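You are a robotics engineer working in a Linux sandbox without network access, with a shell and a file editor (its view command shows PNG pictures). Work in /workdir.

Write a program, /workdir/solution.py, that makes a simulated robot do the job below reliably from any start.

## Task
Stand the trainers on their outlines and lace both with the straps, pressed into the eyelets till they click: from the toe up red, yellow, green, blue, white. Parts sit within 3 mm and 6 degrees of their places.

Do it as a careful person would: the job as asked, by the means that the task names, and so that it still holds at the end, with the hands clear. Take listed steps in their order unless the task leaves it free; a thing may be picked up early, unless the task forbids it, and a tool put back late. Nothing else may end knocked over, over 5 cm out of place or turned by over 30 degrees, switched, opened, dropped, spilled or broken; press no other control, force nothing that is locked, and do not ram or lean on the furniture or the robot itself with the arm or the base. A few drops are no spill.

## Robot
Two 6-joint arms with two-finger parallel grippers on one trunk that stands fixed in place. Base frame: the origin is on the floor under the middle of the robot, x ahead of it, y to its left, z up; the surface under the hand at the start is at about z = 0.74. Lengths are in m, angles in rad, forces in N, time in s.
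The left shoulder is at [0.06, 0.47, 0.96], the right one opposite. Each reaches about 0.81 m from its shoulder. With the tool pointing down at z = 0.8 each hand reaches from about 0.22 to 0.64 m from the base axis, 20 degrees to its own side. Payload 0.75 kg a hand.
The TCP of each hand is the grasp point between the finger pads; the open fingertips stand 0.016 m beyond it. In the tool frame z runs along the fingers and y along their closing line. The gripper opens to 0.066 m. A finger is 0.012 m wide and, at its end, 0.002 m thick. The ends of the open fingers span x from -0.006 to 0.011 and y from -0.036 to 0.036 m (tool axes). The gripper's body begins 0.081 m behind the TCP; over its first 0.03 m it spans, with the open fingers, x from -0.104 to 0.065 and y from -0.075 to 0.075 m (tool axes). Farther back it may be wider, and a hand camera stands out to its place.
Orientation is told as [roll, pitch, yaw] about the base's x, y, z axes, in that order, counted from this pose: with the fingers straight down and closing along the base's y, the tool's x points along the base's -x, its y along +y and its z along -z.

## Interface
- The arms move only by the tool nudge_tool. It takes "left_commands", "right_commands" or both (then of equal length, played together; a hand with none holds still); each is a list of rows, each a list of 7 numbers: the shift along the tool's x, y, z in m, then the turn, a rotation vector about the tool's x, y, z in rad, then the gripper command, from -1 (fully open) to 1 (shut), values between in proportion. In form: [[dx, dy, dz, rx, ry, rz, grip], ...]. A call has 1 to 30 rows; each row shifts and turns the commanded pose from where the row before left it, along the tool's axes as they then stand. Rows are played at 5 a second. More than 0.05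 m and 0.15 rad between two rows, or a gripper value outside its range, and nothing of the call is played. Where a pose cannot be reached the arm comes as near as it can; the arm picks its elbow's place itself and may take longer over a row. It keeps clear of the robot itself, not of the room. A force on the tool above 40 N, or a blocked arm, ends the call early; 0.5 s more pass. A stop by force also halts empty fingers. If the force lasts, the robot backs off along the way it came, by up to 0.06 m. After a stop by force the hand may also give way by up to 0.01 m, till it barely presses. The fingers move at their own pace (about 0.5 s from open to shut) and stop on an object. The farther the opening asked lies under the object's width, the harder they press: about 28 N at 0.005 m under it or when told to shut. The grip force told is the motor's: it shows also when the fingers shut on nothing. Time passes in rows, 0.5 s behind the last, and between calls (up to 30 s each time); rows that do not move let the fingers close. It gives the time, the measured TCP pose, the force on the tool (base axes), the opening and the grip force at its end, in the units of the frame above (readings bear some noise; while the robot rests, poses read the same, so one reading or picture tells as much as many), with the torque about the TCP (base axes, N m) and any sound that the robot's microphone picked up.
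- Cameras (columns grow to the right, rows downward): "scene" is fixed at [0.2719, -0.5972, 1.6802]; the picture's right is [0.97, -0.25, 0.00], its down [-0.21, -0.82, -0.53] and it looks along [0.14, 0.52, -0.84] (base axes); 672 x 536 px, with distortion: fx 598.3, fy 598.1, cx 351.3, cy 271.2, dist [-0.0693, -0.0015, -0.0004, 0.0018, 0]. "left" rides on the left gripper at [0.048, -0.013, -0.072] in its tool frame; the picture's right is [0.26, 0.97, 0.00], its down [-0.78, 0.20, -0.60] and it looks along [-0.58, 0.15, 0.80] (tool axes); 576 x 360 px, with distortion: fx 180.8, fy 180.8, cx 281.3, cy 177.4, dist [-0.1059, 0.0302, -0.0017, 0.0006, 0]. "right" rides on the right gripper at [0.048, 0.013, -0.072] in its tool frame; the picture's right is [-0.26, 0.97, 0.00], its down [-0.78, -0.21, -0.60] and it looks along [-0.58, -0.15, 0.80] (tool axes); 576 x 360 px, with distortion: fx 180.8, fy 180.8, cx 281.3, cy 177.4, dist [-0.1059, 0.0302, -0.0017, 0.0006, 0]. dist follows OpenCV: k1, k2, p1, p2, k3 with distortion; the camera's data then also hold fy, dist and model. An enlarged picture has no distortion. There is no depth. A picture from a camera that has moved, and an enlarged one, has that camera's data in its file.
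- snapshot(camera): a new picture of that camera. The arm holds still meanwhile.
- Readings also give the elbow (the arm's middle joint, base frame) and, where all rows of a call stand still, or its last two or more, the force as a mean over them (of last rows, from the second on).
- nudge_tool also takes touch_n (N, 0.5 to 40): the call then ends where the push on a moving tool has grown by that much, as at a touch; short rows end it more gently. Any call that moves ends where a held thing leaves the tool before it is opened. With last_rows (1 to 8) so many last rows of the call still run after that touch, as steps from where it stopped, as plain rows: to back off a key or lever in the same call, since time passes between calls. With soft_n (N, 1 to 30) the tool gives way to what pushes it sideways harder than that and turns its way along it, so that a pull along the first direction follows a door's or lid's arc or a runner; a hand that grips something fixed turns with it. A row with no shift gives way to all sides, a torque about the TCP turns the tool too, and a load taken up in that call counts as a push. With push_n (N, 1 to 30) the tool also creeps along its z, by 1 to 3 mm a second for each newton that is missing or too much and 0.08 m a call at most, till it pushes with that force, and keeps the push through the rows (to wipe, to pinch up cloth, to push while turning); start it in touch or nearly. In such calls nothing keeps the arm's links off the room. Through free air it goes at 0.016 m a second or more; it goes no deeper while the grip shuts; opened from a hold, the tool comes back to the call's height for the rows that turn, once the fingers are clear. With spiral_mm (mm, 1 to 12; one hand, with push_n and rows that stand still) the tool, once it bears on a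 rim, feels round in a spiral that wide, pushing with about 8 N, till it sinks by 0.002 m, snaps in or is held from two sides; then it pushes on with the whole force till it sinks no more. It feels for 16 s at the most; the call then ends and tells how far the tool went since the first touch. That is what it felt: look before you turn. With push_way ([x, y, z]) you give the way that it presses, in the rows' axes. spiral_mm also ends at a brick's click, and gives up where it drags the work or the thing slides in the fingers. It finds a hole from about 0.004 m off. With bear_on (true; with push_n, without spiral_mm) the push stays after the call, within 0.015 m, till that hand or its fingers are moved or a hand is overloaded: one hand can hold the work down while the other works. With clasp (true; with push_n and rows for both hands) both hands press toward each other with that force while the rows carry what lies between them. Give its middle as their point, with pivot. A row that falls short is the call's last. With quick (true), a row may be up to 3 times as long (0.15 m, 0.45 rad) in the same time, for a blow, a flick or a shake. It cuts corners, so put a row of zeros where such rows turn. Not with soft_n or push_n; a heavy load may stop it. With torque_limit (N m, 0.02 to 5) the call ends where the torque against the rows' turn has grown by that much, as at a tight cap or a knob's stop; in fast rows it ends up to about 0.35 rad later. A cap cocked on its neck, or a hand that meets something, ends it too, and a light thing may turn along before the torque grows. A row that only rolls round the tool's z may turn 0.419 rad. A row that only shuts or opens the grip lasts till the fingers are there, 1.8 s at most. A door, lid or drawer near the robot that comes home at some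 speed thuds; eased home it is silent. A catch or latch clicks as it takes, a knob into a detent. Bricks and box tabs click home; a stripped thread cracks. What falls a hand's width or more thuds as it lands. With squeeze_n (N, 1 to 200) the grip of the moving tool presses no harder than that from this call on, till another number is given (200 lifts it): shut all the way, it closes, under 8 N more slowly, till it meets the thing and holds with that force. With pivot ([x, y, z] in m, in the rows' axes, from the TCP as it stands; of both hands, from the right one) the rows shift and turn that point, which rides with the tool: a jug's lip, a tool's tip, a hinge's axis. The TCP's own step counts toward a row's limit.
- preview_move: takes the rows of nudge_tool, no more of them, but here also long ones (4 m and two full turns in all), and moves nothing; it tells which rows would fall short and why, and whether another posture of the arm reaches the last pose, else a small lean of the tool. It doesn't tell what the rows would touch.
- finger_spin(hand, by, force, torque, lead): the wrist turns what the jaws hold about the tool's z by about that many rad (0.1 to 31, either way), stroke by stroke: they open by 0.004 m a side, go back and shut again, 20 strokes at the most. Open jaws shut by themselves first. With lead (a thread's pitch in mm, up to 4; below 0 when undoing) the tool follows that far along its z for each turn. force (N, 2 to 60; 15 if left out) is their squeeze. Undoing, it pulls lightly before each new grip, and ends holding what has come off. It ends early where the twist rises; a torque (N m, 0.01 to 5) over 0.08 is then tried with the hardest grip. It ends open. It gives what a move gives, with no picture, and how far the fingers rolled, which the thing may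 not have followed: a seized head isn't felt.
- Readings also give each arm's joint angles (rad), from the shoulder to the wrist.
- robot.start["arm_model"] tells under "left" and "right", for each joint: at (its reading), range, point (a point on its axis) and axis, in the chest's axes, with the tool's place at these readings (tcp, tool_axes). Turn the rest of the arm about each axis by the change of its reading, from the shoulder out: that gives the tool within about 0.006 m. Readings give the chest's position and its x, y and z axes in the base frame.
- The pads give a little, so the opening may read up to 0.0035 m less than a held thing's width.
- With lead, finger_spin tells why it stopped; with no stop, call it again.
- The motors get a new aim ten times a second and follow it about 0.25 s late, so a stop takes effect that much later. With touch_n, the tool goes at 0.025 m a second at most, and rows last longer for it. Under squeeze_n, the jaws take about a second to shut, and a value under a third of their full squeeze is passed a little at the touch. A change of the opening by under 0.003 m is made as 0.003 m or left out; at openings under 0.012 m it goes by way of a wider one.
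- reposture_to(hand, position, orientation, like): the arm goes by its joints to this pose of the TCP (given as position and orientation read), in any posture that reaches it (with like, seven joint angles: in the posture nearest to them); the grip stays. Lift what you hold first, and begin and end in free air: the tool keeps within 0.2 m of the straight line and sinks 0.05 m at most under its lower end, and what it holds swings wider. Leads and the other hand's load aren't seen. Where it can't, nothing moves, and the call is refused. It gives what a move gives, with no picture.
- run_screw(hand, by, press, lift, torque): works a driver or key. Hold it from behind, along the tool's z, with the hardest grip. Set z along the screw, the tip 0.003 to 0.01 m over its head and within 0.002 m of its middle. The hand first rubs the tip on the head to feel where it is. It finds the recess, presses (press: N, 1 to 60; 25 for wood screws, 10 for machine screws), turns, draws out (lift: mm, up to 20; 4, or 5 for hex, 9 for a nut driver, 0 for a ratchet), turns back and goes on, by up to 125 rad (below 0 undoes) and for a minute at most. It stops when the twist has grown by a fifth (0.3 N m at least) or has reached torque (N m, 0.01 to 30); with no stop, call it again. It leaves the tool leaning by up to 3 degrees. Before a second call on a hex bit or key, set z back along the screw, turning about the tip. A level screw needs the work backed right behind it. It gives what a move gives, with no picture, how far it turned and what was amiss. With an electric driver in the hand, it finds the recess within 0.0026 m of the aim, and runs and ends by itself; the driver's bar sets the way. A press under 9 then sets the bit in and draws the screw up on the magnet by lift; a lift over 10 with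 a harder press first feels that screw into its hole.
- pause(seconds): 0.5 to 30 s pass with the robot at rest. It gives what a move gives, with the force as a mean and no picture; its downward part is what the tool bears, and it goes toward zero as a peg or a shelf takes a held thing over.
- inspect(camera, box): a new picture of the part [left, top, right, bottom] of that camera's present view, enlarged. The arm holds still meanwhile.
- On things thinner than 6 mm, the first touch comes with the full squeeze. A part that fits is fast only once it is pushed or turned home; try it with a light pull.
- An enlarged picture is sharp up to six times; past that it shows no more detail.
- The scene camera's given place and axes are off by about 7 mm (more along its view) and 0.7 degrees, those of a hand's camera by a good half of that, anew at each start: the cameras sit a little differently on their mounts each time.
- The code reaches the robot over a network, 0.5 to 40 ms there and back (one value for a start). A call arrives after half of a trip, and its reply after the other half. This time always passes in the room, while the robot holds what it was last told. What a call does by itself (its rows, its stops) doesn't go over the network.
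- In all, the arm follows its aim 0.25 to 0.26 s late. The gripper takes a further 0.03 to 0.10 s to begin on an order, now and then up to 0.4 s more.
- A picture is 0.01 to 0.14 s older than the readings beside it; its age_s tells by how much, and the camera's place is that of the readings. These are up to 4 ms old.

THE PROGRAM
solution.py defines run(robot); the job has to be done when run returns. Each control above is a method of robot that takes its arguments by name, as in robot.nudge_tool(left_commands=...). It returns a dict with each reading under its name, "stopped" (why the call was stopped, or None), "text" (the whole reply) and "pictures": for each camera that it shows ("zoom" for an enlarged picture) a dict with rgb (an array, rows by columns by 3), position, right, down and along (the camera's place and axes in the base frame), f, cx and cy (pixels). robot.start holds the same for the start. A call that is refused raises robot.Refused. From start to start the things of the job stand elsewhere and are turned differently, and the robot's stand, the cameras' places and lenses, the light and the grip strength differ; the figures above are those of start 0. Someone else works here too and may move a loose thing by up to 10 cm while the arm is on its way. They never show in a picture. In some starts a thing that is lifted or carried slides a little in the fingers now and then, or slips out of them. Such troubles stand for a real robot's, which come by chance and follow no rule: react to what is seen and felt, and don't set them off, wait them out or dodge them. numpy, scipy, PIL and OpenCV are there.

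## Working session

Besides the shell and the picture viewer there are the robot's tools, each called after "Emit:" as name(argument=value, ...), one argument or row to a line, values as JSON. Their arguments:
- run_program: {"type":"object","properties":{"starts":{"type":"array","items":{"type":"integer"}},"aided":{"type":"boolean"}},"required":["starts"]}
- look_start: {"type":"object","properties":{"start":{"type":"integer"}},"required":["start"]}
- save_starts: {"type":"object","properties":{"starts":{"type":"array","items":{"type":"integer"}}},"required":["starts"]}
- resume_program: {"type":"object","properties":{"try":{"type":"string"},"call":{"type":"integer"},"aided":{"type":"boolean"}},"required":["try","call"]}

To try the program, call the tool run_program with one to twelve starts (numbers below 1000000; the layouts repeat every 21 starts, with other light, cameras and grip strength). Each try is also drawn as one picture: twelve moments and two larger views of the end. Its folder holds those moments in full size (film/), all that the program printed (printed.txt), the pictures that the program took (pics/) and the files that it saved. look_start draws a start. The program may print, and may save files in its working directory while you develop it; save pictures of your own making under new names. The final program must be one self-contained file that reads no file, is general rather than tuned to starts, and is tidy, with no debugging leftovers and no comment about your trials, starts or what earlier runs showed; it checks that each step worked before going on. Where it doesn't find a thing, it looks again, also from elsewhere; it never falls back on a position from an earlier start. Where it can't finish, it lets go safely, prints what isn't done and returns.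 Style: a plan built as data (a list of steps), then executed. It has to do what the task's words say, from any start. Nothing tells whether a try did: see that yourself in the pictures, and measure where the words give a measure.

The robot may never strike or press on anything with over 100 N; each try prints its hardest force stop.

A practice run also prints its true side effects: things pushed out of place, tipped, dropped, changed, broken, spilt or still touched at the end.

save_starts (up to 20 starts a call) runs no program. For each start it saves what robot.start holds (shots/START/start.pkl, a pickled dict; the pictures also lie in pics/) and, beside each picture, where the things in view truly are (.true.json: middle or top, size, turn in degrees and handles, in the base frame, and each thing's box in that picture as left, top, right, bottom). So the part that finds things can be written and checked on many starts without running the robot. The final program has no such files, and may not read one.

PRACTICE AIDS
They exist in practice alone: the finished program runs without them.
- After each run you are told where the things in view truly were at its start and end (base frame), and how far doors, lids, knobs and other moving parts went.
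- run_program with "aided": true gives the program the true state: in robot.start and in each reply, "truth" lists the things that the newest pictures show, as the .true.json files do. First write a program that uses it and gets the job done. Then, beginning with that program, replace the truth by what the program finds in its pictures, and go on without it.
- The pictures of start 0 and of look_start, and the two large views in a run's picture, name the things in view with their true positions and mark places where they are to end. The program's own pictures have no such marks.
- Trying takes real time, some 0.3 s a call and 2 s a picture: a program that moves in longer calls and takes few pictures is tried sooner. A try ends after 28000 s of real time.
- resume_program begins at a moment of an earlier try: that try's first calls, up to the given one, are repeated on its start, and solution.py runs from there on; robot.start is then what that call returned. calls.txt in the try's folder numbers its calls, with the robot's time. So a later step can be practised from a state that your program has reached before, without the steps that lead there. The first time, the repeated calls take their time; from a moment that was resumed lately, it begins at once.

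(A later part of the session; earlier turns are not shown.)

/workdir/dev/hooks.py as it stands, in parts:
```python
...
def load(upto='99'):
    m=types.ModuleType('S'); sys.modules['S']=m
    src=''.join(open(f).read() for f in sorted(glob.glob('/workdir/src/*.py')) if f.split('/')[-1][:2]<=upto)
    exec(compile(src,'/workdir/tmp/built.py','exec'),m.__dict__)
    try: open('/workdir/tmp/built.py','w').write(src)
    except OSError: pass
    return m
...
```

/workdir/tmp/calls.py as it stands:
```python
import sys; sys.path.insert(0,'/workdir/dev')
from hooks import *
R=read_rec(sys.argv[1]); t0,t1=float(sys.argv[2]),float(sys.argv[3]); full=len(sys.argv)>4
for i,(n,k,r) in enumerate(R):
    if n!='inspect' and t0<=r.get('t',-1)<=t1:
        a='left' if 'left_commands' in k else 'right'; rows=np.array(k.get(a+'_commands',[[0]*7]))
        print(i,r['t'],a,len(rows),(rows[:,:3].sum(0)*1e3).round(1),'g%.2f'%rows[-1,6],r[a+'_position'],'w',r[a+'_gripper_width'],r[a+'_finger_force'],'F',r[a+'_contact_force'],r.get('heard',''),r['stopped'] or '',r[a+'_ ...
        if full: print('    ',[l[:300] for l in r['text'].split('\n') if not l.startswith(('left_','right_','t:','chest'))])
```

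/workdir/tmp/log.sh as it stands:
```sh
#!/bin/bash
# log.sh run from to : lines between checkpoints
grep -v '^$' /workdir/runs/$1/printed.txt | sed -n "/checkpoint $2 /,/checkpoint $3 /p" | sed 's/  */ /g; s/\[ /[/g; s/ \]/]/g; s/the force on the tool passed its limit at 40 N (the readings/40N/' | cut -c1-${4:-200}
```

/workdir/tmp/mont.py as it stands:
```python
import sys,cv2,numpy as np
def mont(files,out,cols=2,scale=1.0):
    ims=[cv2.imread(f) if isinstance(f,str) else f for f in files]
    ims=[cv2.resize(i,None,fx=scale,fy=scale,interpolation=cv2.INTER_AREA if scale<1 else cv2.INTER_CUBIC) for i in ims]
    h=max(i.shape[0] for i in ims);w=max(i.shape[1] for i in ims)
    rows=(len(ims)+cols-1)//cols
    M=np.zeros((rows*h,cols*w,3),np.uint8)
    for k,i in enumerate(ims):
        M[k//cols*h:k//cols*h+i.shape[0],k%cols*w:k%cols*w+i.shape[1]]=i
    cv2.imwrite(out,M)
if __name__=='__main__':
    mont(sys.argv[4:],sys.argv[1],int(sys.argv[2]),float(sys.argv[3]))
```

```bash
cd /workdir; tmp/log.sh 021_start34 6 7 230 | head -60; python3 tmp/mont.py tmp/m.jpg 2 1 runs/021_start34/film/0[3-6]*
```

```text
== checkpoint 6 call 259 t 287.0
292s scene_hints yellow strap of the left trainer [[(0.703), (-0.252)], [(0.476), (-0.179)], [(0.61), (-0.571)], [(0.441), (-0.379)]]
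299s seek_near True sup 0.94/164 [0.705 -0.258 0.745] yaw12 up[0.22 -0.98 0.]
299s choose_grasp S-hgt slant90 lean28 flip-1 askew0 trouble 0.00
301s track True sup 0.94/195 [-2.3 3.2 -47.1] [0.1 -0. -0.1]
303s track True sup 0.94/189 [2.3 1.8 -23.6] [0.1 0.4 -0.1]
304s track True sup 0.95/189 [1.9 0.2 -12.7] [0.2 0.3 -0.1]
305s track True sup 0.92/176 [1.4 -0.7 -8.6] [0.1 0.3 0.2]
309s check_hold True w9.9 sup 0.97/153 [-0.4 -0.4 0.1] [0.2 0.3 0.1]
309s take True w9.9
318s check_hold True w9.9 sup 0.98/153 [-0.1 -0.6 0.2] [0.1 0.3 0.4]
324s put_aside True [0.452 -0.239 0.744] yaw-20 up[-0.34 -0.94 0.]
324s choose_grasp L-ends slant54 lean0 flip1 askew0 trouble 0.00
330s track True sup 0.99/278 [-0.4 -0.6 -47.1] [0. 0.3 0.5]
331s track True sup 0.97/271 [-2. -3.6 -22.3] [0.7 -0.5 0.3]
332s track True sup 0.98/274 [-0.9 -2. -12.] [0.3 -0.6 0.1]
333s track True sup 0.94/263 [-1. -0.3 -9.1] [0. -0.4 0.1]
337s check_hold True w14.7 sup 0.99/295 [-0.2 -0.7 -1.] [0.2 0.8 -0.1]
337s take True w14.7
343s measure [-0.5 10.6 22.7] [-7.4 -0.7 2.7] shoe [2.1 0.2 -1.2] [0.1 -0.5 -0.6] hold True w14.7 sup 0.60/146 [-0.2 -1.6 -1.8] [-7.3 -0.3 2.1]
345s measure [-1.4 3. 16.2] [-1.9 0.4 -0.2] shoe [1.5 0.1 -1.7] [0.1 -0.3 -0.4] hold True w14.7 sup 0.68/176 [-0.1 -2. -1.7] [-9.3 -0.5 1.8]
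346s measure [-1.8 1.2 11.6] [2.5 0.1 1.2] shoe [1.6 0. -2.] [0.1 -0.4 -0.5] hold True w14.7 sup 0.60/166 [-0.2 -1.5 -1.7] [-7.1 -0.6 2.7]
348s measure [1.1 0.4 10.1] [1.5 -1.1 1.9] shoe [1.2 0.1 -1.9] [0.2 -0.1 -0.4] hold True w14.7 sup 0.57/155 [-0.5 -0.9 -1.6] [-5.5 -1.6 4.7]
349s measure [1.2 0.7 12.1] [-1.3 0.1 0.] shoe [1.4 0.1 -1.9] [0.2 -0.3 -0.4] hold True w14.7 sup 0.64/176 [-0.4 -1.1 -1.6] [-6.6 -1.4 4.4]
350s measure [-0.9 0. 9.5] [1.6 0.2 0.] shoe [1.7 -0.2 -1.9] [0.1 -0.4 -0.4] hold True w14.7 sup 0.60/167 [-0.4 -1.3 -1.7] [-5.2 -1.2 4.4]
352s measure [0.3 1. 3.4] [0.8 1.1 -0.7] shoe [2.1 0.2 -1.9] [0.2 -0.5 -0.4] hold True w14.7 sup 0.62/176 [-0.5 -0.6 -1.6] [-4.2 -0.6 3.3]
360s note right stopped in row 2 (right hand): the force on the tool passed its limit at 40 N (the reading F [-2.6 -5.3 0.5]
360s press None [-0.2 7.7 -9.5] [2.1 0.6 -1.2] F[-2.6 -5.3 0.5]
364s measure [-1. 7.9 12.5] [-13.5 1.3 -1.] shoe [2.1 0.2 -1.9] [0.2 -0.5 -0.4] hold True w15.1 sup 0.43/120 [-0.8 0.7 -3.] [-18.4 0.4 2.3]
364s thread False [-1. 7.9 12.5] [-13.5 1.3 -1.] F[14. 18.1 -9.9]
376s note right pop F [2.2 1.4 5.5]
377s check_hold True w15.1 sup 0.58/175 [-1.1 -3.7 -5.5] [-13.9 -2.1 1.3]
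382s put_aside False [0.486 -0.237 0.745] yaw-100 up[-0.81 0.14 0.57]
388s seek_near True sup 0.93/164 [0.475 -0.235 0.745] yaw-92 up[-1. 0.04 0.01]
388s choose_grasp L-ends slant50 lean0 flip1 askew0 trouble 0.00
394s track True sup 0.96/271 [3.6 -3.2 -46.4] [0.5 -0. -0.3]
396s track True sup 0.96/274 [-0.6 -0.8 -24.4] [0.3 -0.3 -0.6]
397s track True sup 0.94/265 [-2.4 -1.3 -12.7] [0.2 -0.3 -0.3]
398s track True sup 0.95/265 [-0.1 -1.2 -8.7] [0.2 0.1 -0.2]
402s check_hold True w14.9 sup 0.97/282 [-0.3 -1. -0.9] [-0.1 1.2 0.1]
402s take True w14.9
410s measure [-1.6 13.7 24.7] [-1. -0.1 -1.8] shoe [2.1 0.2 -1.9] [0.2 -0.5 -0.4] hold True w14.9 sup 0.65/159 [-0.3 -0.6 -1.1] [-1.4 1. -1.6]
411s measure [1.1 5.7 16.3] [0.2 0.3 -0.2] shoe [2.1 0.2 -1.9] [0.2 -0.5 -0.4] hold True w14.9 sup 0.67/177 [-0.2 -0.8 -1.2] [-1.4 1. -1.8]
413s measure [2.6 0.4 15.5] [-0.6 0.3 -0.2] shoe [2.1 0.2 -1.9] [0.2 -0.5 -0.4] hold True w14.9 sup 0.68/170 [-0.2 -0.8 -1.1] [-1.6 1.4 -2.3]
414s measure [2.5 -0.5 14.9] [-0.6 1.1 0.] shoe [2.1 0.2 -1.9] [0.2 -0.5 -0.4] hold True w14.9 sup 0.67/170 [-0.5 -0.8 -1.] [-1.5 2.3 -2.7]
416s measure [-0.9 0.1 14.4] [-1. -0.1 -1.] shoe [2.1 0.2 -1.9] [0.2 -0.5 -0.4] hold True w14.9 sup 0.62/155 [-0.5 -0.5 -0.9] [-2.3 2.6 -3.3]
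416s thread False [-0.9 0.1 14.4] [-1. -0.1 -1.] F[13.9 14.8 -5.9]
427s check_hold True w14.9 sup 0.93/272 [-0.6 -1. -0.9] [-0.8 2.3 -1.5]
432s put_aside True [0.487 -0.239 0.744] yaw-40 up[-0.64 -0.77 -0.01]
432s choose_grasp L-ends slant60 lean0 flip1 askew0 trouble 0.01
434s track True sup 0.79/224 [3.6 4.9 -45.9] [4.7 -2.7 -1.2]
435s track True sup 0.87/253 [0.5 0. -20.1] [4. -3.6 1.3]
436s track True sup 0.87/249 [0.6 -2.5 -13.4] [1.8 -2.5 0.8]
437s track True sup 0.84/238 [-1. -1.5 -9.5] [0.7 -1.3 0.5]
441s check_hold True w14.7 sup 0.94/286 [-0.1 -1.6 -0.7] [0.4 -0.5 0.6]
441s take True w14.7
448s measure [-4.2 13.1 23.1] [1.1 0.1 -1.7] shoe [2.1 0.2 -1.9] [0.2 -0.5 -0.4] hold True w14.7 sup 0.75/184 [-0.1 -1.3 -0.8] [0.8 -0.4 -1.2]
450s measure [-2.7 1.3 15.3] [-5.7 0.4 -1.2] shoe [2.1 0.2 -1.9] [0.2 -0.5 -0.4] hold True w14.7 sup 0.76/190 [0.2 -1.2 -0.9] [-4.8 -0. -2.]
451s measure [-0.5 0.7 10.] [1.4 0.3 -1.1] shoe [2.1 0.2 -1.9] [0.2 -0.5 -0.4] hold True w14.7 sup 0.66/190 [0.2 -1. -0.9] [-3.6 0. -2.9]
451s thread False [-0.5 0.7 10.] [1.4 0.3 -1.1] F[-2.4 0.7 -6.8]
```

View /workdir/tmp/m.jpg

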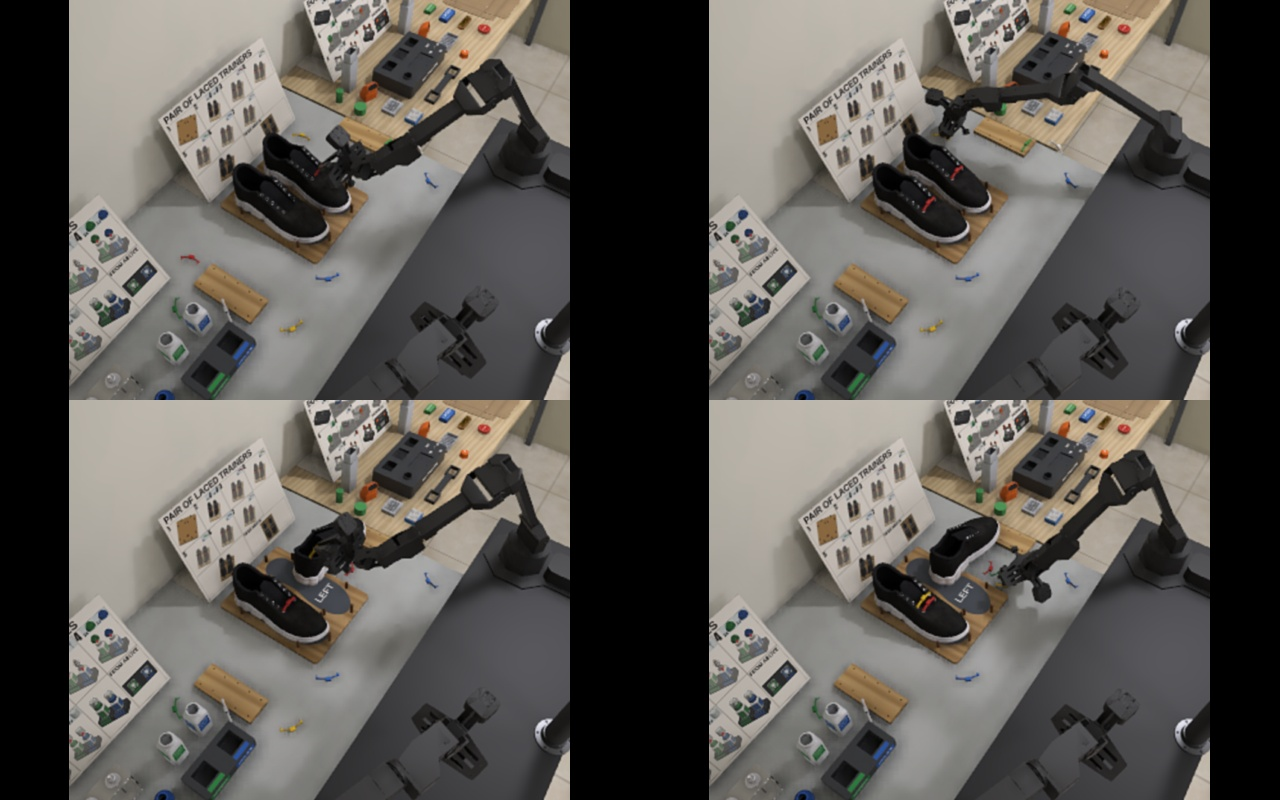

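```bash
cd /workdir; ls runs/021_start34 | grep -E '_(33[0-9]|3[4-7][0-9])s_'; python3 tmp/calls.py 021_start34 350 380
```

```text
o106_330s_yellow_track99.jpg
o107_331s_yellow_track97.jpg
o108_332s_yellow_track98.jpg
o109_333s_yellow_track94.jpg
o110_337s_yellow_hold99.jpg
o111_343s_yellow_hold60.jpg
o112_343s_eye87_134.jpg
o113_345s_yellow_hold68.jpg
o114_345s_eye82_121.jpg
o115_346s_yellow_hold60.jpg
o116_346s_eye84_90.jpg
o117_348s_yellow_hold57.jpg
o118_348s_eye85_80.jpg
o119_349s_yellow_hold64.jpg
o120_349s_eye82_98.jpg
o121_350s_yellow_hold60.jpg
o122_350s_eye86_87.jpg
o123_352s_yellow_hold62.jpg
o124_352s_eye87_90.jpg
o125_364s_yellow_hold43.jpg
o126_364s_eye17_21.jpg
o127_377s_yellow_hold58.jpg
307 350.4 right 2 [ 0.5 -2.   3.4] g1.00 [0.5392, -0.1102, 0.8746] w 0.0147 32.2 F [-13.1, -13.4, 2.5]   
309 352.2 right 5 [15.2 -1.2  8.5] g1.00 [0.5387, -0.1094, 0.8682] w 0.0147 32.0 F [-0.5, 1.1, 8.6]   
311 353.4 right 2 [ 9.6 -2.3  5. ] g1.00 [0.5387, -0.1094, 0.868] w 0.0147 31.9 F [-0.1, 1.6, 12.9]   
312 354.3 right 2 [ 9.5 -2.4  5. ] g1.00 [0.5382, -0.109, 0.8669] w 0.0147 31.4 F [5.1, 6.9, 17.7]   
313 355.3 right 2 [ 9.4 -2.4  5. ] g1.00 [0.5374, -0.1089, 0.8661] w 0.0147 32.3 F [1.6, 3.5, 22.1]   
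314 356.4 right 2 [ 9.3 -2.5  5.1] g1.00 [0.5343, -0.1102, 0.8573] w 0.0153 32.2 F [3.1, 5.8, 23.8]   
315 357.3 right 2 [ 9.3 -2.5  5.1] g1.00 [0.5336, -0.1104, 0.8566] w 0.0153 32.0 F [5.9, 6.2, 26.6]   
316 358.2 right 2 [ 9.2 -2.6  5.2] g1.00 [0.5332, -0.1105, 0.8562] w 0.0153 32.0 F [5.8, 8.4, 29.1]   
317 359.1 right 2 [ 9.1 -2.6  5.2] g1.00 [0.5332, -0.1106, 0.8558] w 0.0151 32.2 F [6.4, 8.2, 35.4]   
318 360.1 right 2 [ 9.  -2.7  5.2] g1.00 [0.5326, -0.11, 0.8557] w 0.0151 32.7 F [-2.6, -5.3, 0.5]  stopped in row 2 (right hand): the force on the tool passed its limit at 40 N (the readings are from after the stop); the commanded pose is now the measured one 
319 360.9 right 1 [-5.6  1.8 -4.7] g1.00 [0.5325, -0.11, 0.8558] w 0.0151 32.2 F [2.0, 2.6, -2.3]   
320 362.4 right 5 [-26.1   3.  -22.1] g1.00 [0.5319, -0.1098, 0.8693] w 0.0151 31.6 F [7.1, 6.7, -11.6]   
321 363.9 right 5 [-4.9 -4.5 -1.8] g1.00 [0.5331, -0.1112, 0.8785] w 0.0151 31.7 F [14.0, 18.1, -9.9]   
324 375.6 right 30 [21.3 18.3 16. ] g1.00 [0.453, -0.2364, 0.8703] w 0.0151 31.9 F [2.2, 1.4, 5.5] pop  
325 377.0 right 4 [-25.    4.4  83.3] g1.00 [0.4531, -0.2395, 0.7827] w 0.0151 32.2 F [-1.2, -1.5, 4.2]   
327 378.8 right 5 [ 0.2 -1.7 14. ] g1.00 [0.4547, -0.2373, 0.7692] w 0.0151 32.1 F [-15.1, -8.7, 8.4]   
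328 379.5 right 1 [  5.9  -5.6 -12.2] g1.00 [0.4555, -0.2369, 0.7696] w 0.0151 32.2 F [-6.8, -4.4, -3.2]   
```

```bash
cd /workdir/runs/021_start34; python3 ../../tmp/mont.py ../../tmp/m.jpg 3 0.9 o110* o111* o113* o119* o121* o122* o123* o124* o125*
```

```text
(no output)
```

View /workdir/tmp/m.jpg

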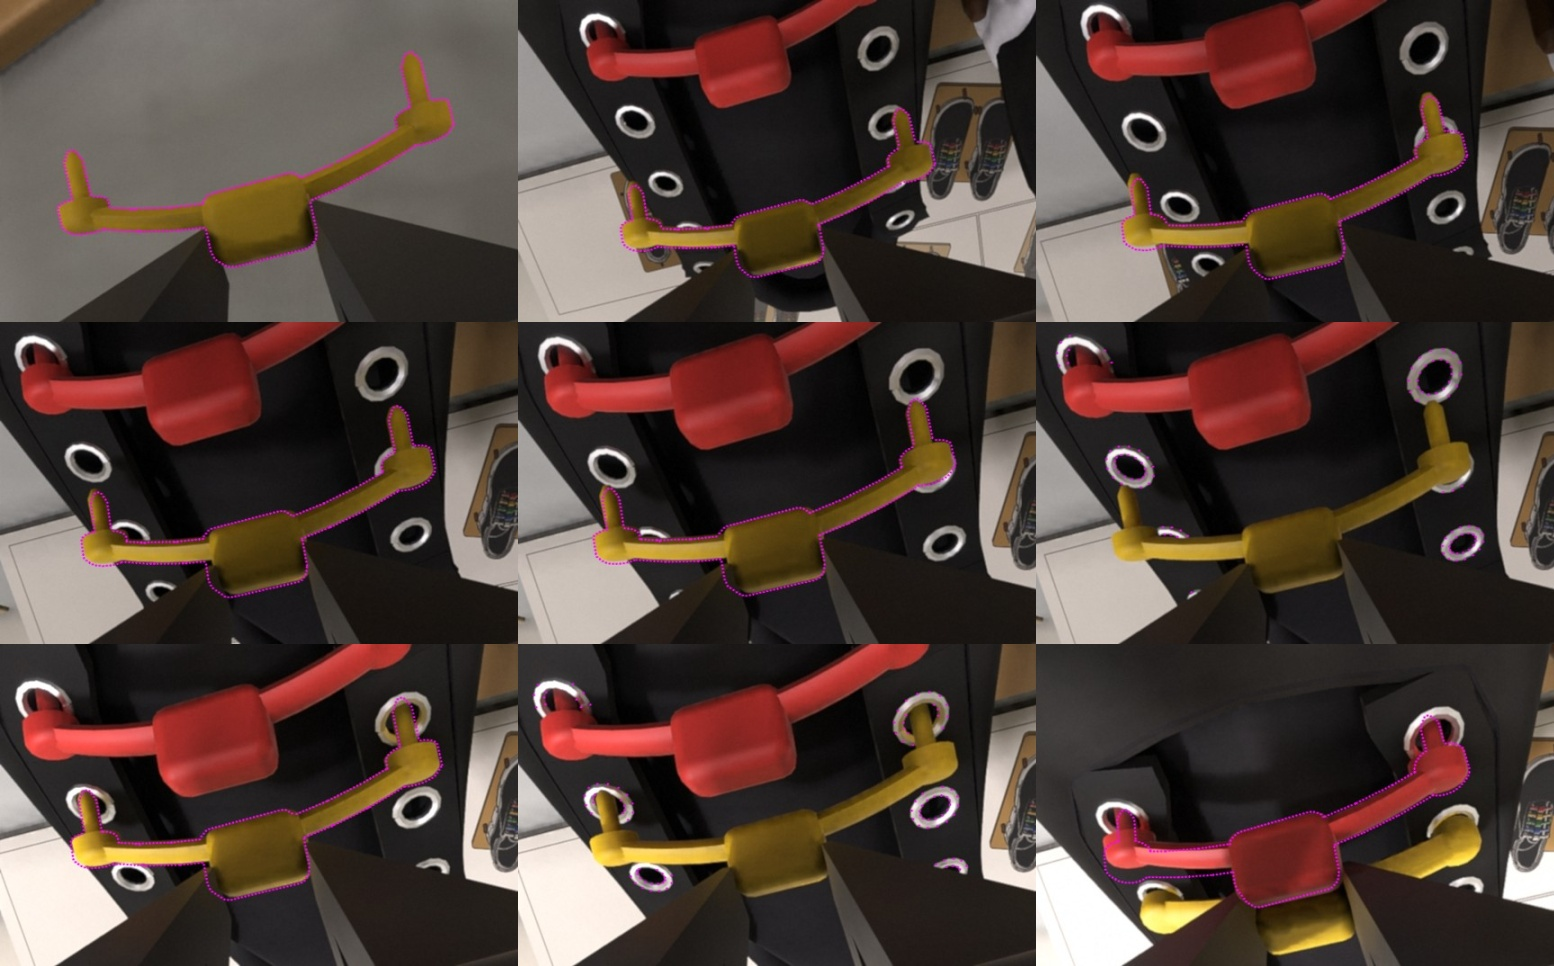

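```bash
cd /workdir; cat > tmp/press_stats.py <<'E'
import sys,glob; sys.path.insert(0,'/workdir/dev')
from hooks import *
for run in sorted(glob.glob('/workdir/runs/0[12]*_start*')):
    name=run.split('/')[-1]
    if name[:3] not in sys.argv[1:]: continue
    try: f=open(run+'/rec.pkl','rb')
    except OSError: continue
    out=[];seq=[];prev=None
    while True:
        try: n,k,r=pickle.load(f)
        except Exception: break
        if n!='nudge_tool': continue
        a='left' if 'left_commands' in k else 'right'; rows=np.array(k[a+'_commands'])
        ispress=len(rows)==2 and rows[0,6]>.9 and abs(rows[1,:6]).max()<1e-9 and 8e-3<np.linalg.norm(rows[0,:3])<16e-3 and r[a+'_gripper_width']>.005 and r[a+'_gripper_width']<.0165
        if ispress:
            if not seq: p0=np.array(prev[a+'_position'])
            seq.append(r)
        if seq and (not ispress or r.get('heard')):
            l=seq[-1]; d=(np.array(l[sa+'_position'])-p0)*1e3
            out.append(f"{4*len(seq)}{'s' if 'snap' in str(l.get('heard')) else '-'}({d[0]:.0f},{d[2]:.0f})"); seq=[]
        elif 'snap' in str(r.get('heard')): out.append('0s')
        if ispress: sa=a
        prev=r; 
    print(name,'grip',max(prev['left_finger_force'],prev['right_finger_force']),' '.join(out))
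E
python3 tmp/press_stats.py 018 019 020 021
```

```text
Traceback (most recent call last):
  File "/workdir/tmp/press_stats.py", line 19, in <module>
    l=seq[-1]; d=(np.array(l[sa+'_position'])-p0)*1e3
                             ^^
NameError: name 'sa' is not defined. Did you mean: 'a'?
```

```bash
cd /workdir; cat tmp/rp1.py | head -30; ls tmp/rp | head; du -sh runs; df -h /workdir | tail -1
```

```text
import sys,os; sys.path.insert(0,'/workdir/dev')
from hooks import *; from tracer import *
S=load(); wrap,ov=instrument(S,False)
os.chdir('/workdir/tmp/rp')
init=S.Fit.__init__
def fi(f,p,sh,st,*a,**k):
    init(f,p,sh,st,*a,**k); print('   ',st,round(f.support,2),f.count,end=';')
S.Fit.__init__=fi
class R: pass
c=S.Cell(Rec(R(),sys.argv[1],10**6))
try: c.get_ready(); c.trainers['left'].stand()
except AssertionError as e: print('diverged',e)
rec.pkl
6.8G	runs
/dev/vda        252G  8.3G   73G  11% /
```

```bash
cd /workdir; sed -i 's/if not seq: p0=np.array(prev\[a+._position.\])/if not seq: p0=np.array(prev[a+"_position"]); sa=a; g=r[a+"_finger_force"]/; s/max(prev\[.left_finger_force.\],prev\[.right_finger_force.\])/g/' tmp/press_stats.py; python3 tmp/press_stats.py 018 019 020 021
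```

```text
018_start0 grip 27.9 4s(-0,-0) 4-(0,-1) 4s(-0,-1)
018_start1 grip 32.8 4-(-1,-3) 8s(0,-2) 0s
019_start0 grip 28.1 8s(-0,-1) 8s(-0,-2) 20s(-1,-4) 4s(-0,-1) 4s(-0,-1) 4-(-1,-0) 8-(2,1) 4s(0,-2) 8s(-0,-2)
019_start1 grip 32.7 8s(0,-1) 8s(-0,-1)
019_start2 grip 25.2 12s(-0,-3) 8s(0,-1) 8s(1,-3) 12s(-0,-3) 8s(1,-4) 4s(1,-1) 8s(0,-3) 8s(0,-2) 8s(0,-2) 4s(-1,-3)
019_start3 grip 32.9 4s(-1,-1) 8s(0,-1) 8s(-0,-2) 8s(0,-4) 4s(-1,-2) 4s(-1,-1) 4s(0,-1) 8s(-0,-2) 8s(-0,-2) 20-(0,-6)
020_start1 grip 32.9 
021_start21 grip 33.0 4-(1,-2) 8s(-1,-2) 12s(-0,-2) 12s(-1,-3) 8s(-0,-1) 8s(-1,-4) 4s(-0,-1) 8s(0,-2) 8s(0,-2) 8s(1,-1) 24-(-2,-6) 8s(0,-2) 4s(-0,-3) 4s(-0,-2)
021_start22 grip 24.5 4s(-1,-2) 4s(0,-1) 8s(0,-1) 4-(-4,-2) 8s(-1,-3) 8s(0,-2) 4s(0,-1) 4s(0,-2) 8s(0,-1) 4s(-0,-3)
021_start24 grip 30.5 8s(0,-2) 4s(-0,-2) 8s(-1,-4) 4s(0,-2) 8s(0,-2) 8s(-1,-1) 4s(0,-1) 4s(0,-1) 8s(-0,-2) 4s(0,-2) 12s(-0,-4)
021_start25 grip 24.1 4s(0,-1) 4-(2,-1) 4s(-1,-2) 8s(-1,-3) 8s(-0,-4) 8s(1,-2) 4s(-0,-2) 20-(-1,-2) 8s(-0,-1) 24-(-1,-2) 8s(-1,-1) 8s(0,-2) 8s(-0,-2) 4s(-0,-2) 4s(0,-4)
021_start33 grip 33.4 8s(0,-2) 4s(-0,-2) 8s(0,-2) 8s(0,-4) 32-(-0,-2) 4s(1,-2) 8s(-1,-3) 8s(-0,-2) 28-(-1,-2) 8s(1,-1) 4s(0,-1) 4s(-0,-3) 8s(-1,-2)
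021_start34 grip 31.9 4s(0,-2) 4s(0,-4) 32-(-6,-12) 24-(-2,-3) 8s(-0,-3) 8s(0,-4) 4-(2,-0) 4s(0,-1) 8s(0,-5)
021_start38 grip 25.0 4s(-0,-1) 4s(-0,-2) 8s(-0,-2) 4s(1,-1) 8s(0,-2) 8s(0,-2) 8s(0,-2) 8s(0,-2) 4s(0,-1) 4s(-1,-1)
```

```bash
cd /workdir; tmp/log.sh 021_start22 9 10 170 | head -40; cd runs/021_start22; python3 ../../tmp/mont.py ../../tmp/m.jpg 3 0.9 o15[1-9]*
```

```text
== checkpoint 9 call 345 t 394.3
399s scene_hints green strap of the right trainer [[(0.494), (0.346)], [(0.502), (0.524)], [(0.386), (0.504)], [(0.729), (0.581)]]
404s seek_near True sup 0.97/167 [0.5 0.349 0.745] yaw-3 up[-0.05 -1. 0.01]
404s choose_grasp S-ends slant66 lean0 flip1 askew21 trouble 0.46
408s track True sup 0.96/232 [0.5 1.7 -45.1] [0.6 -1.8 0.7]
410s track True sup 0.95/231 [-2. -0.8 -24.8] [0.4 -0.9 0.6]
411s track True sup 0.95/229 [-1.5 -0.1 -19.4] [-0.5 -0.6 0.]
414s take False w0.0
420s seek_near True sup 0.98/169 [0.5 0.348 0.745] yaw-3 up[-0.05 -1. 0.01]
420s choose_grasp S-hgt slant90 lean-28 flip-1 askew22 trouble 0.46
424s track True sup 0.89/141 [1.1 -1.5 -41.8] [0.8 -0.6 0.2]
425s track True sup 0.86/119 [-0.9 -2.6 -23.4] [0.4 -0.9 0.7]
426s track True sup 0.86/123 [-0.6 -2.7 -21.6] [-0. -1.3 0.3]
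427s track True sup 0.87/124 [-0.6 -2.7 -21.5] [0. -1.6 0.4]
429s note left stopped in row 6 (left hand): 40N F [-11.1 3.6 2.]
430s take False w0.0
436s seek_near True sup 0.97/175 [0.5 0.348 0.745] yaw-3 up[-0.05 -1. 0.01]
436s choose_grasp S-ends slant54 lean0 flip-1 askew10 trouble 0.63
442s track False sup 0.44/113 [0.8 -0.8 -36.9] [-0.6 -1.4 0.1]
442s take False w26.0
450s seek_near True sup 0.97/172 [0.5 0.348 0.744] yaw-3 up[-0.05 -1. 0.01]
450s choose_grasp S-ends slant66 lean0 flip1 askew10 trouble 0.71
455s track True sup 0.97/277 [4.3 0.7 -44.2] [0.4 -0.8 0.2]
456s track True sup 0.95/269 [0.4 -0.8 -25.] [0. -0.4 0.2]
457s track True sup 0.95/275 [0.7 0. -17.8] [-0.4 0.1 -0.1]
460s take False w3.2
467s seek_near True sup 0.96/170 [0.5 0.349 0.745] yaw-3 up[-0.05 -1. 0.01]
467s choose_grasp S-ends slant66 lean0 flip1 askew21 trouble 0.45
472s track True sup 0.96/235 [1.6 0.2 -42.1] [0.7 -1.1 0.2]
473s track True sup 0.96/232 [-1.5 -0.2 -22.5] [0. -0.5 0.1]
474s track True sup 0.95/229 [-1.9 -0.1 -19.6] [-0.5 -0.6 0.2]
475s track True sup 0.95/227 [-1.9 0.1 -19.4] [-0.9 -0.6 -0.]
478s take False w0.0
485s seek_near True sup 0.97/178 [0.5 0.348 0.745] yaw-3 up[-0.05 -1. 0.01]
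485s choose_grasp S-ends slant54 lean0 flip-1 askew10 trouble 0.67
490s track False sup 0.31/64 [6. 1.9 -38.6] [-0.3 -0.6 0.4]
490s take False w26.0
499s seek_near True sup 0.95/173 [0.5 0.348 0.745] yaw-3 up[-0.05 -1. 0.01]
499s choose_grasp S-hgt slant90 lean-28 flip-1 askew22 trouble 0.43
503s track True sup 0.89/145 [-0.3 -0.9 -42.8] [0.3 -0.9 0.3]
```

View /workdir/tmp/m.jpg

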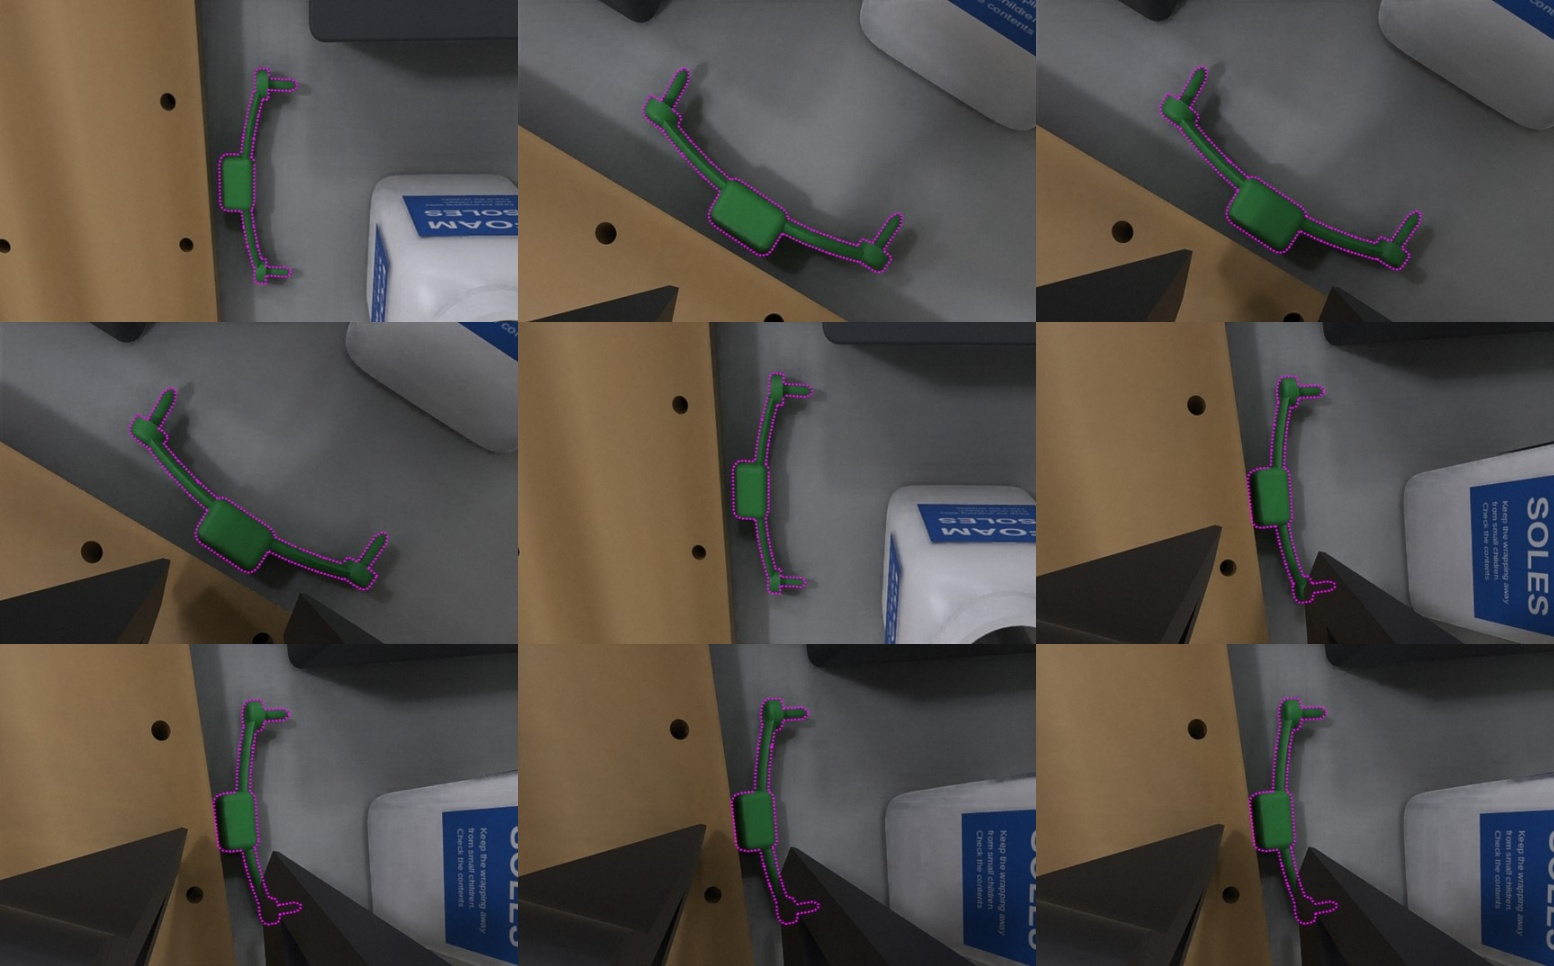

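```bash
cd /workdir; python3 -c "
import json
d=json.load(open('shots/1/pics/000_scene.true.json'))
for t in (d if isinstance(d,list) else d.get('things',d)): print({k:v for k,v in t.items() if k!='box'})
"; ls runs/021_start22/*scene*; python3 tmp/mont.py tmp/m.jpg 1 1 $(ls runs/021_start22/o*scene.jpg | sed -n 2p)
```

```text
{'name': 'washed left trainer', 'centre': [0.539, -0.234, 0.801], 'size': [0.112, 0.305, 0.122], 'yaw': 87.0, 'tilt': 0, 'foot_top_z': [0.74, 0.862]}
{'name': 'washed right trainer', 'centre': [0.557, 0.178, 0.801], 'size': [0.112, 0.305, 0.122], 'yaw': 85.0, 'tilt': 0, 'foot_top_z': [0.74, 0.862]}
{'name': 'red lace strap', 'centre': [0.387, -0.376, 0.744], 'size': [0.056, 0.009, 0.024], 'yaw': 69.0, 'tilt': 90, 'foot_top_z': [0.74, 0.749]}
{'name': 'yellow lace strap', 'centre': [0.7, -0.358, 0.744], 'size': [0.061, 0.009, 0.024], 'yaw': -69.0, 'tilt': 90, 'foot_top_z': [0.74, 0.749]}
{'name': 'green lace strap', 'centre': [0.445, -0.363, 0.757], 'size': [0.063, 0.009, 0.024], 'yaw': -90.0, 'tilt': 0, 'foot_top_z': [0.745, 0.769]}
{'name': 'blue lace strap', 'centre': [0.315, -0.248, 0.744], 'size': [0.064, 0.009, 0.024], 'yaw': -134.0, 'tilt': 90, 'foot_top_z': [0.74, 0.749]}
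{'name': 'white lace strap', 'centre': [0.355, -0.094, 0.744], 'size': [0.067, 0.009, 0.024], 'yaw': 69.0, 'tilt': 90, 'foot_top_z': [0.74, 0.749]}
{'name': 'red lace strap', 'centre': [0.35, 0.267, 0.744], 'size': [0.056, 0.009, 0.024], 'yaw': -56.0, 'tilt': 90, 'foot_top_z': [0.74, 0.749]}
{'name': 'yellow lace strap', 'centre': [0.332, 0.149, 0.744], 'size': [0.061, 0.009, 0.024], 'yaw': -149.0, 'tilt': 90, 'foot_top_z': [0.74, 0.749]}
{'name': 'green lace strap', 'centre': [0.509, 0.356, 0.744], 'size': [0.063, 0.009, 0.024], 'yaw': -2.0, 'tilt': 90, 'foot_top_z': [0.74, 0.749]}
{'name': 'blue lace strap', 'centre': [0.631, 0.4, 0.744], 'size': [0.064, 0.009, 0.024], 'yaw': 39.0, 'tilt': 90, 'foot_top_z': [0.74, 0.749]}
{'name': 'white lace strap', 'centre': [0.663, 0.298, 0.744], 'size': [0.067, 0.009, 0.024], 'yaw': -22.0, 'tilt': 90, 'foot_top_z': [0.74, 0.749]}
{'name': 'tongue of the washed left trainer', 'centre': [0.54, -0.236, 0.828], 'handles': [[0.586, -0.239, 0.858]], 'moves': 'turns', 'axis': [-0.06, -1.0, 0.0], 'pivot': [0.49, -0.233, 0.804], 'now': -0.0, 'shut_open': [0.0, 50.0]}
{'name': 'tongue of the washed right trainer', 'centre': [0.559, 0.179, 0.828], 'handles': [[0.604, 0.176, 0.858]], 'moves': 'turns', 'axis': [-0.08, -1.0, 0.0], 'pivot': [0.508, 0.184, 0.804], 'now': -0.0, 'shut_open': [0.0, 50.0]}
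{'name': 'pleated air filter', 'centre': [0.435, -0.53, 0.75], 'size': [0.056, 0.042, 0.02], 'yaw': -90.0, 'tilt': 0, 'foot_top_z': [0.74, 0.76]}
{'name': 'cartridge cap', 'centre': [0.6, -0.457, 0.753], 'size': [0.042, 0.042, 0.027], 'yaw': -90.0, 'tilt': 0, 'foot_top_z': [0.74, 0.767]}
runs/021_start22/o001_scene.jpg
runs/021_start22/o045_scene.jpg
runs/021_start22/o274_scene.jpg
runs/021_start22/scene001.pkl
runs/021_start22/scene045.pkl
runs/021_start22/scene274.pkl
```

View /workdir/tmp/m.jpg

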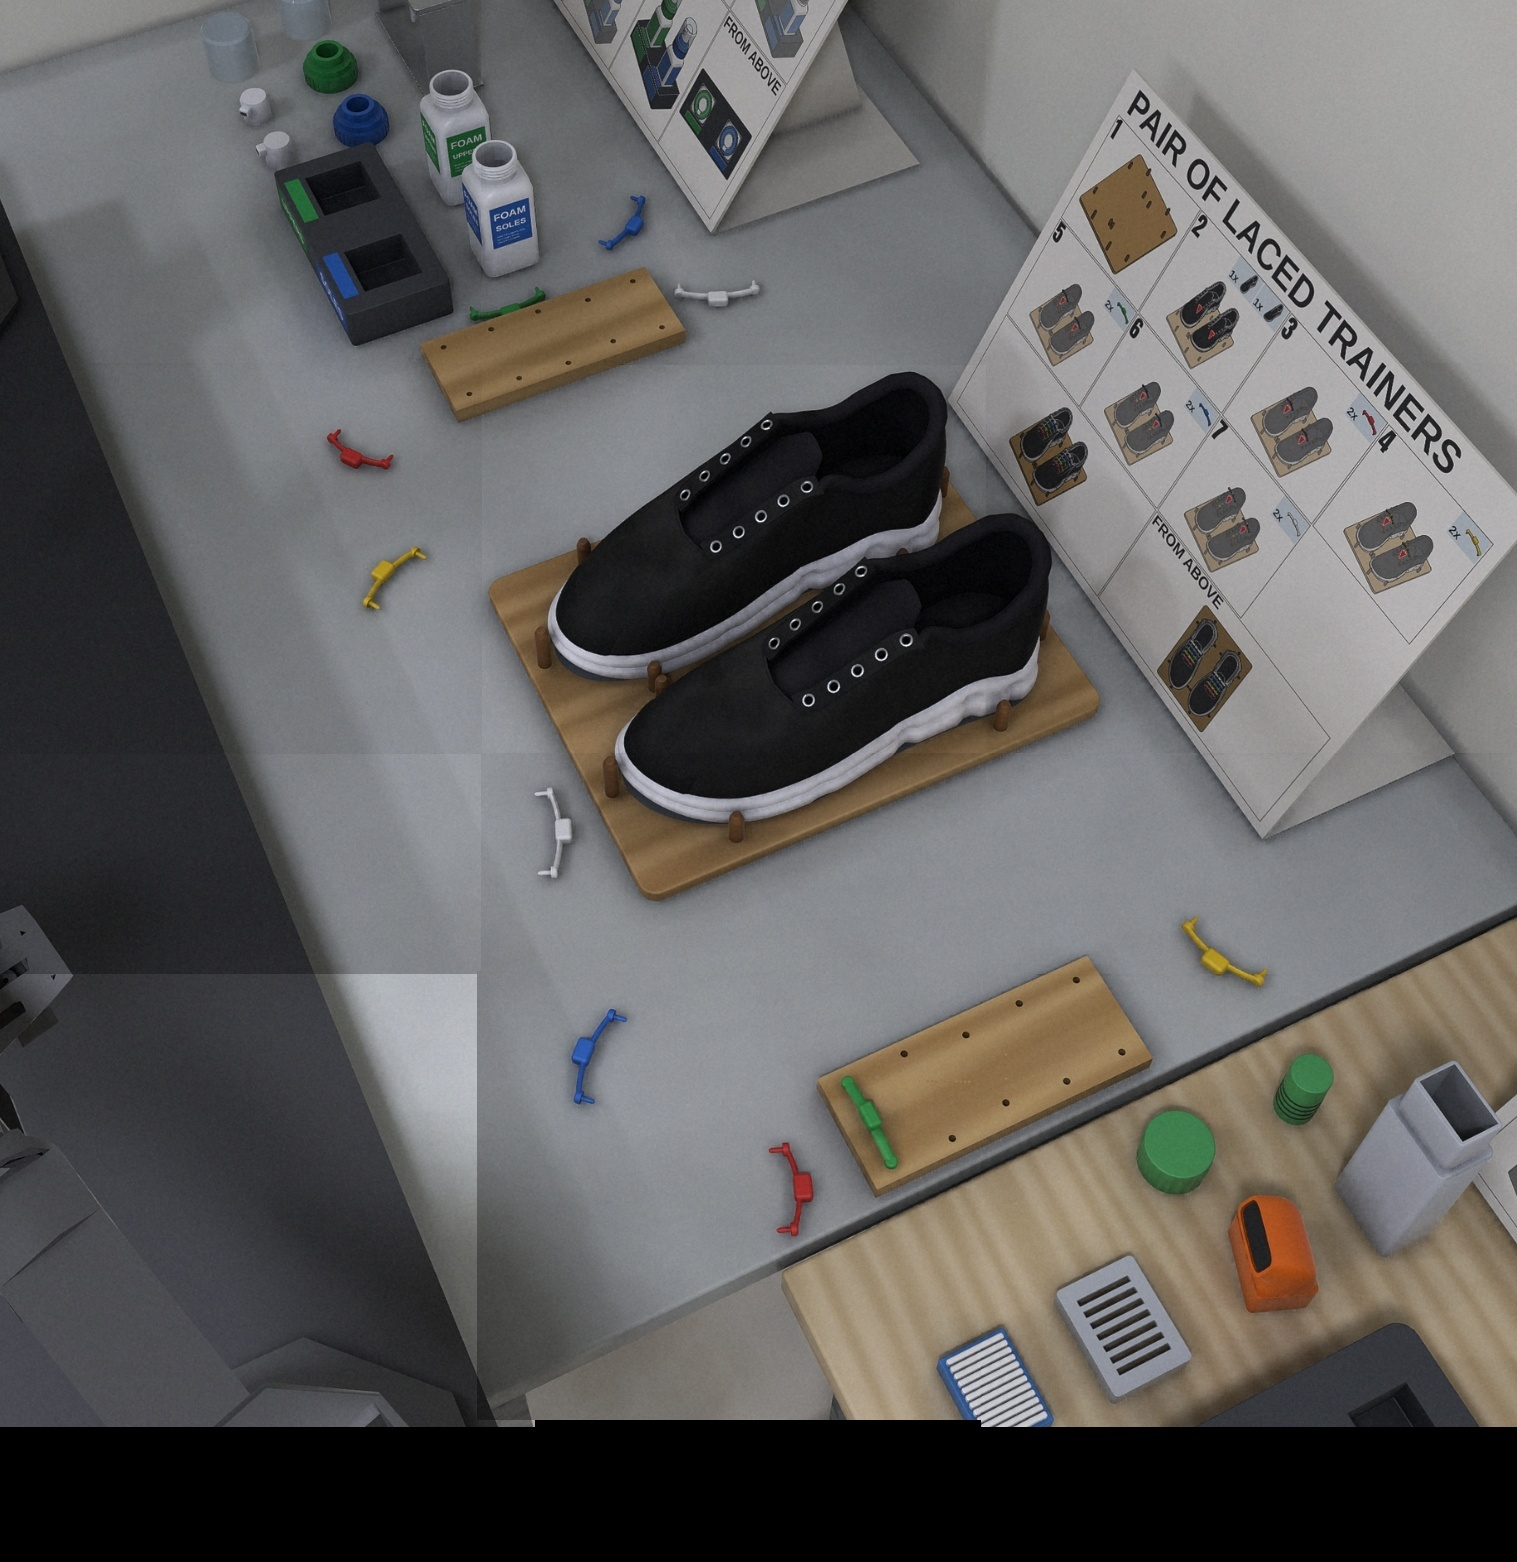

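```bash
cd /workdir; grep checkpoint runs/021_start33/printed.txt | tr '\n' ' '; tmp/log.sh 021_start33 10 11 170 | head -50
```

```text
== checkpoint 1 call 16 t 12.4 == checkpoint 2 call 62 t 57.7 == checkpoint 3 call 112 t 107.5 == checkpoint 4 call 122 t 110.3 == checkpoint 5 call 152 t 148.8 == checkpoint 6 call 206 t 223.5 == checkpoint 7 call 238 t 261.9 == checkpoint 8 call 353 t 403.5 == checkpoint 9 call 401 t 467.8 == checkpoint 10 call 511 t 619.5 == checkpoint 11 call 605 t 747.5 == checkpoint 12 call 676 t 842.0 == checkpoint 13 call 754 t 943.2 == checkpoint 14 call 861 t 1067.9 == checkpoint 10 call 511 t 619.5
624s scene_hints blue strap of the left trainer [[(0.568), (-0.324)]]
630s seek_near True sup 0.96/130 [0.576 -0.325 0.753] yaw156 up[0. -0.02 1.]
630s choose_grasp L-ends slant46 lean0 flip1 askew0 trouble 0.00
635s track True sup 0.84/239 [-3. -5. -48.] [1.2 -3.6 -0.5]
636s track True sup 0.83/244 [3.2 3. -22.4] [-0.6 -0.4 0.5]
637s track True sup 0.83/241 [1.4 1.6 -12.8] [0. -0.2 0.6]
638s track True sup 0.81/233 [2.8 0.9 -8.7] [-0.1 0.4 0.3]
642s note right stopped in row 4 (right hand): the force on the tool passed its limit at 40 N (the reading F [3.7 0.1 -0.4]
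642s check_hold True w14.8 sup 0.74/178 [0.4 -5.3 1.3] [-2.1 -0.1 -0.7]
642s take True w14.8
643s note right stopped in row 3 (right hand): the force on the tool passed its limit at 40 N (the reading F [-4.1 -2. 4.4]
648s measure None
648s thread False [-4.4 10.4 6.1] [1.4 1.1 -0.5] F[3.9 3.3 6.6]
651s seek_near True sup 0.96/129 [0.556 -0.336 0.758] yaw161 up[0.03 -0.03 1.]
651s choose_grasp L-ends slant50 lean0 flip1 askew0 trouble 0.09
656s track True sup 0.78/226 [-3.2 -4.3 -48.7] [0.1 -3.2 1.3]
657s track True sup 0.76/222 [-0.7 -2.1 -24.] [0.3 -0.8 0.1]
658s track True sup 0.68/198 [-0.1 -0.8 -13.4] [0. 0.3 0.3]
662s note right stopped in row 4 (right hand): the force on the tool passed its limit at 40 N (the reading F [2.6 0.1 -2.]
662s check_hold True w14.8 sup 0.68/206 [-0.2 0.8 -1.2] [-1.3 0.1 1.3]
662s take True w14.8
663s note right stopped in row 3 (right hand): the force on the tool passed its limit at 40 N (the reading F [-0.6 -0.2 1.3]
664s note right stopped in row 3 (right hand): the force on the tool passed its limit at 40 N (the reading F [1.5 -0.4 -0.1]
666s note right stopped in row 4 (right hand): the held thing left the tool; the commanded pose is now the F [-0.5 0. 0.9]
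666s measure None
666s thread False [-233.4 19.2 -25.6] [2.7 -0.8 71.1] F[-0.5 0. 0.9]
670s seek_near True sup 0.97/142 [0.557 -0.338 0.755] yaw161 up[0.03 -0.02 1.]
670s choose_grasp L-ends slant46 lean0 flip1 askew0 trouble 0.00
675s track True sup 0.80/231 [2.2 4.5 -45.2] [-0.4 -3. 0.5]
676s track True sup 0.82/237 [1.8 2.2 -24.] [-0.3 -0.8 0.4]
678s track True sup 0.79/231 [1.7 0.4 -12.6] [-0. -0.5 0.2]
679s track True sup 0.77/226 [1.1 0.2 -9.7] [0.2 0.1 0.]
683s note right stopped in row 5 (right hand): the force on the tool passed its limit at 40 N (the reading F [4. 0.7 -2.2]
683s check_hold True w14.6 sup 0.75/210 [-0.1 -2.6 -1.9] [-1.5 0.8 0.1]
683s take True w14.6
684s note right stopped in row 4 (right hand): the force on the tool passed its limit at 40 N (the reading F [1.6 -1.3 3.6]
689s measure None
689s thread False [0.2 11.9 14.4] [0.5 0.5 -0.] F[3.1 3.8 5.5]
693s seek_near True sup 0.97/147 [0.557 -0.337 0.755] yaw161 up[0.03 -0.02 1.]
693s choose_grasp S-wid slant-0 lean0 flip1 askew0 trouble 0.00
699s track True sup 0.96/126 [5.9 -5.5 -47.3] [1.3 -1.8 -0.6]
700s track True sup 0.96/145 [-1.3 -3.4 -24.2] [0.7 0.8 0.2]
702s track True sup 0.89/134 [-0.9 -1.8 -12.3] [0. -0.9 0.1]
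703s track True sup 0.85/127 [0.4 -2.1 -9.3] [-0.1 -0.4 -0.]
707s note right stopped in row 5 (right hand): the force on the tool passed its limit at 40 N (the reading F [8.9 2.1 -1.]
707s check_hold True w7.8 sup 0.82/97 [-0.5 0.3 3.2] [-0. -0.1 -0.3]
707s take True w7.8
714s note right stopped in row 4 (right hand): the force on the tool passed its limit at 40 N (the reading F [10.9 3. 0.8]
725s check_hold False w0.0 nofit [-0.5 0.3 3.2] [-0. -0.1 -0.3]
```

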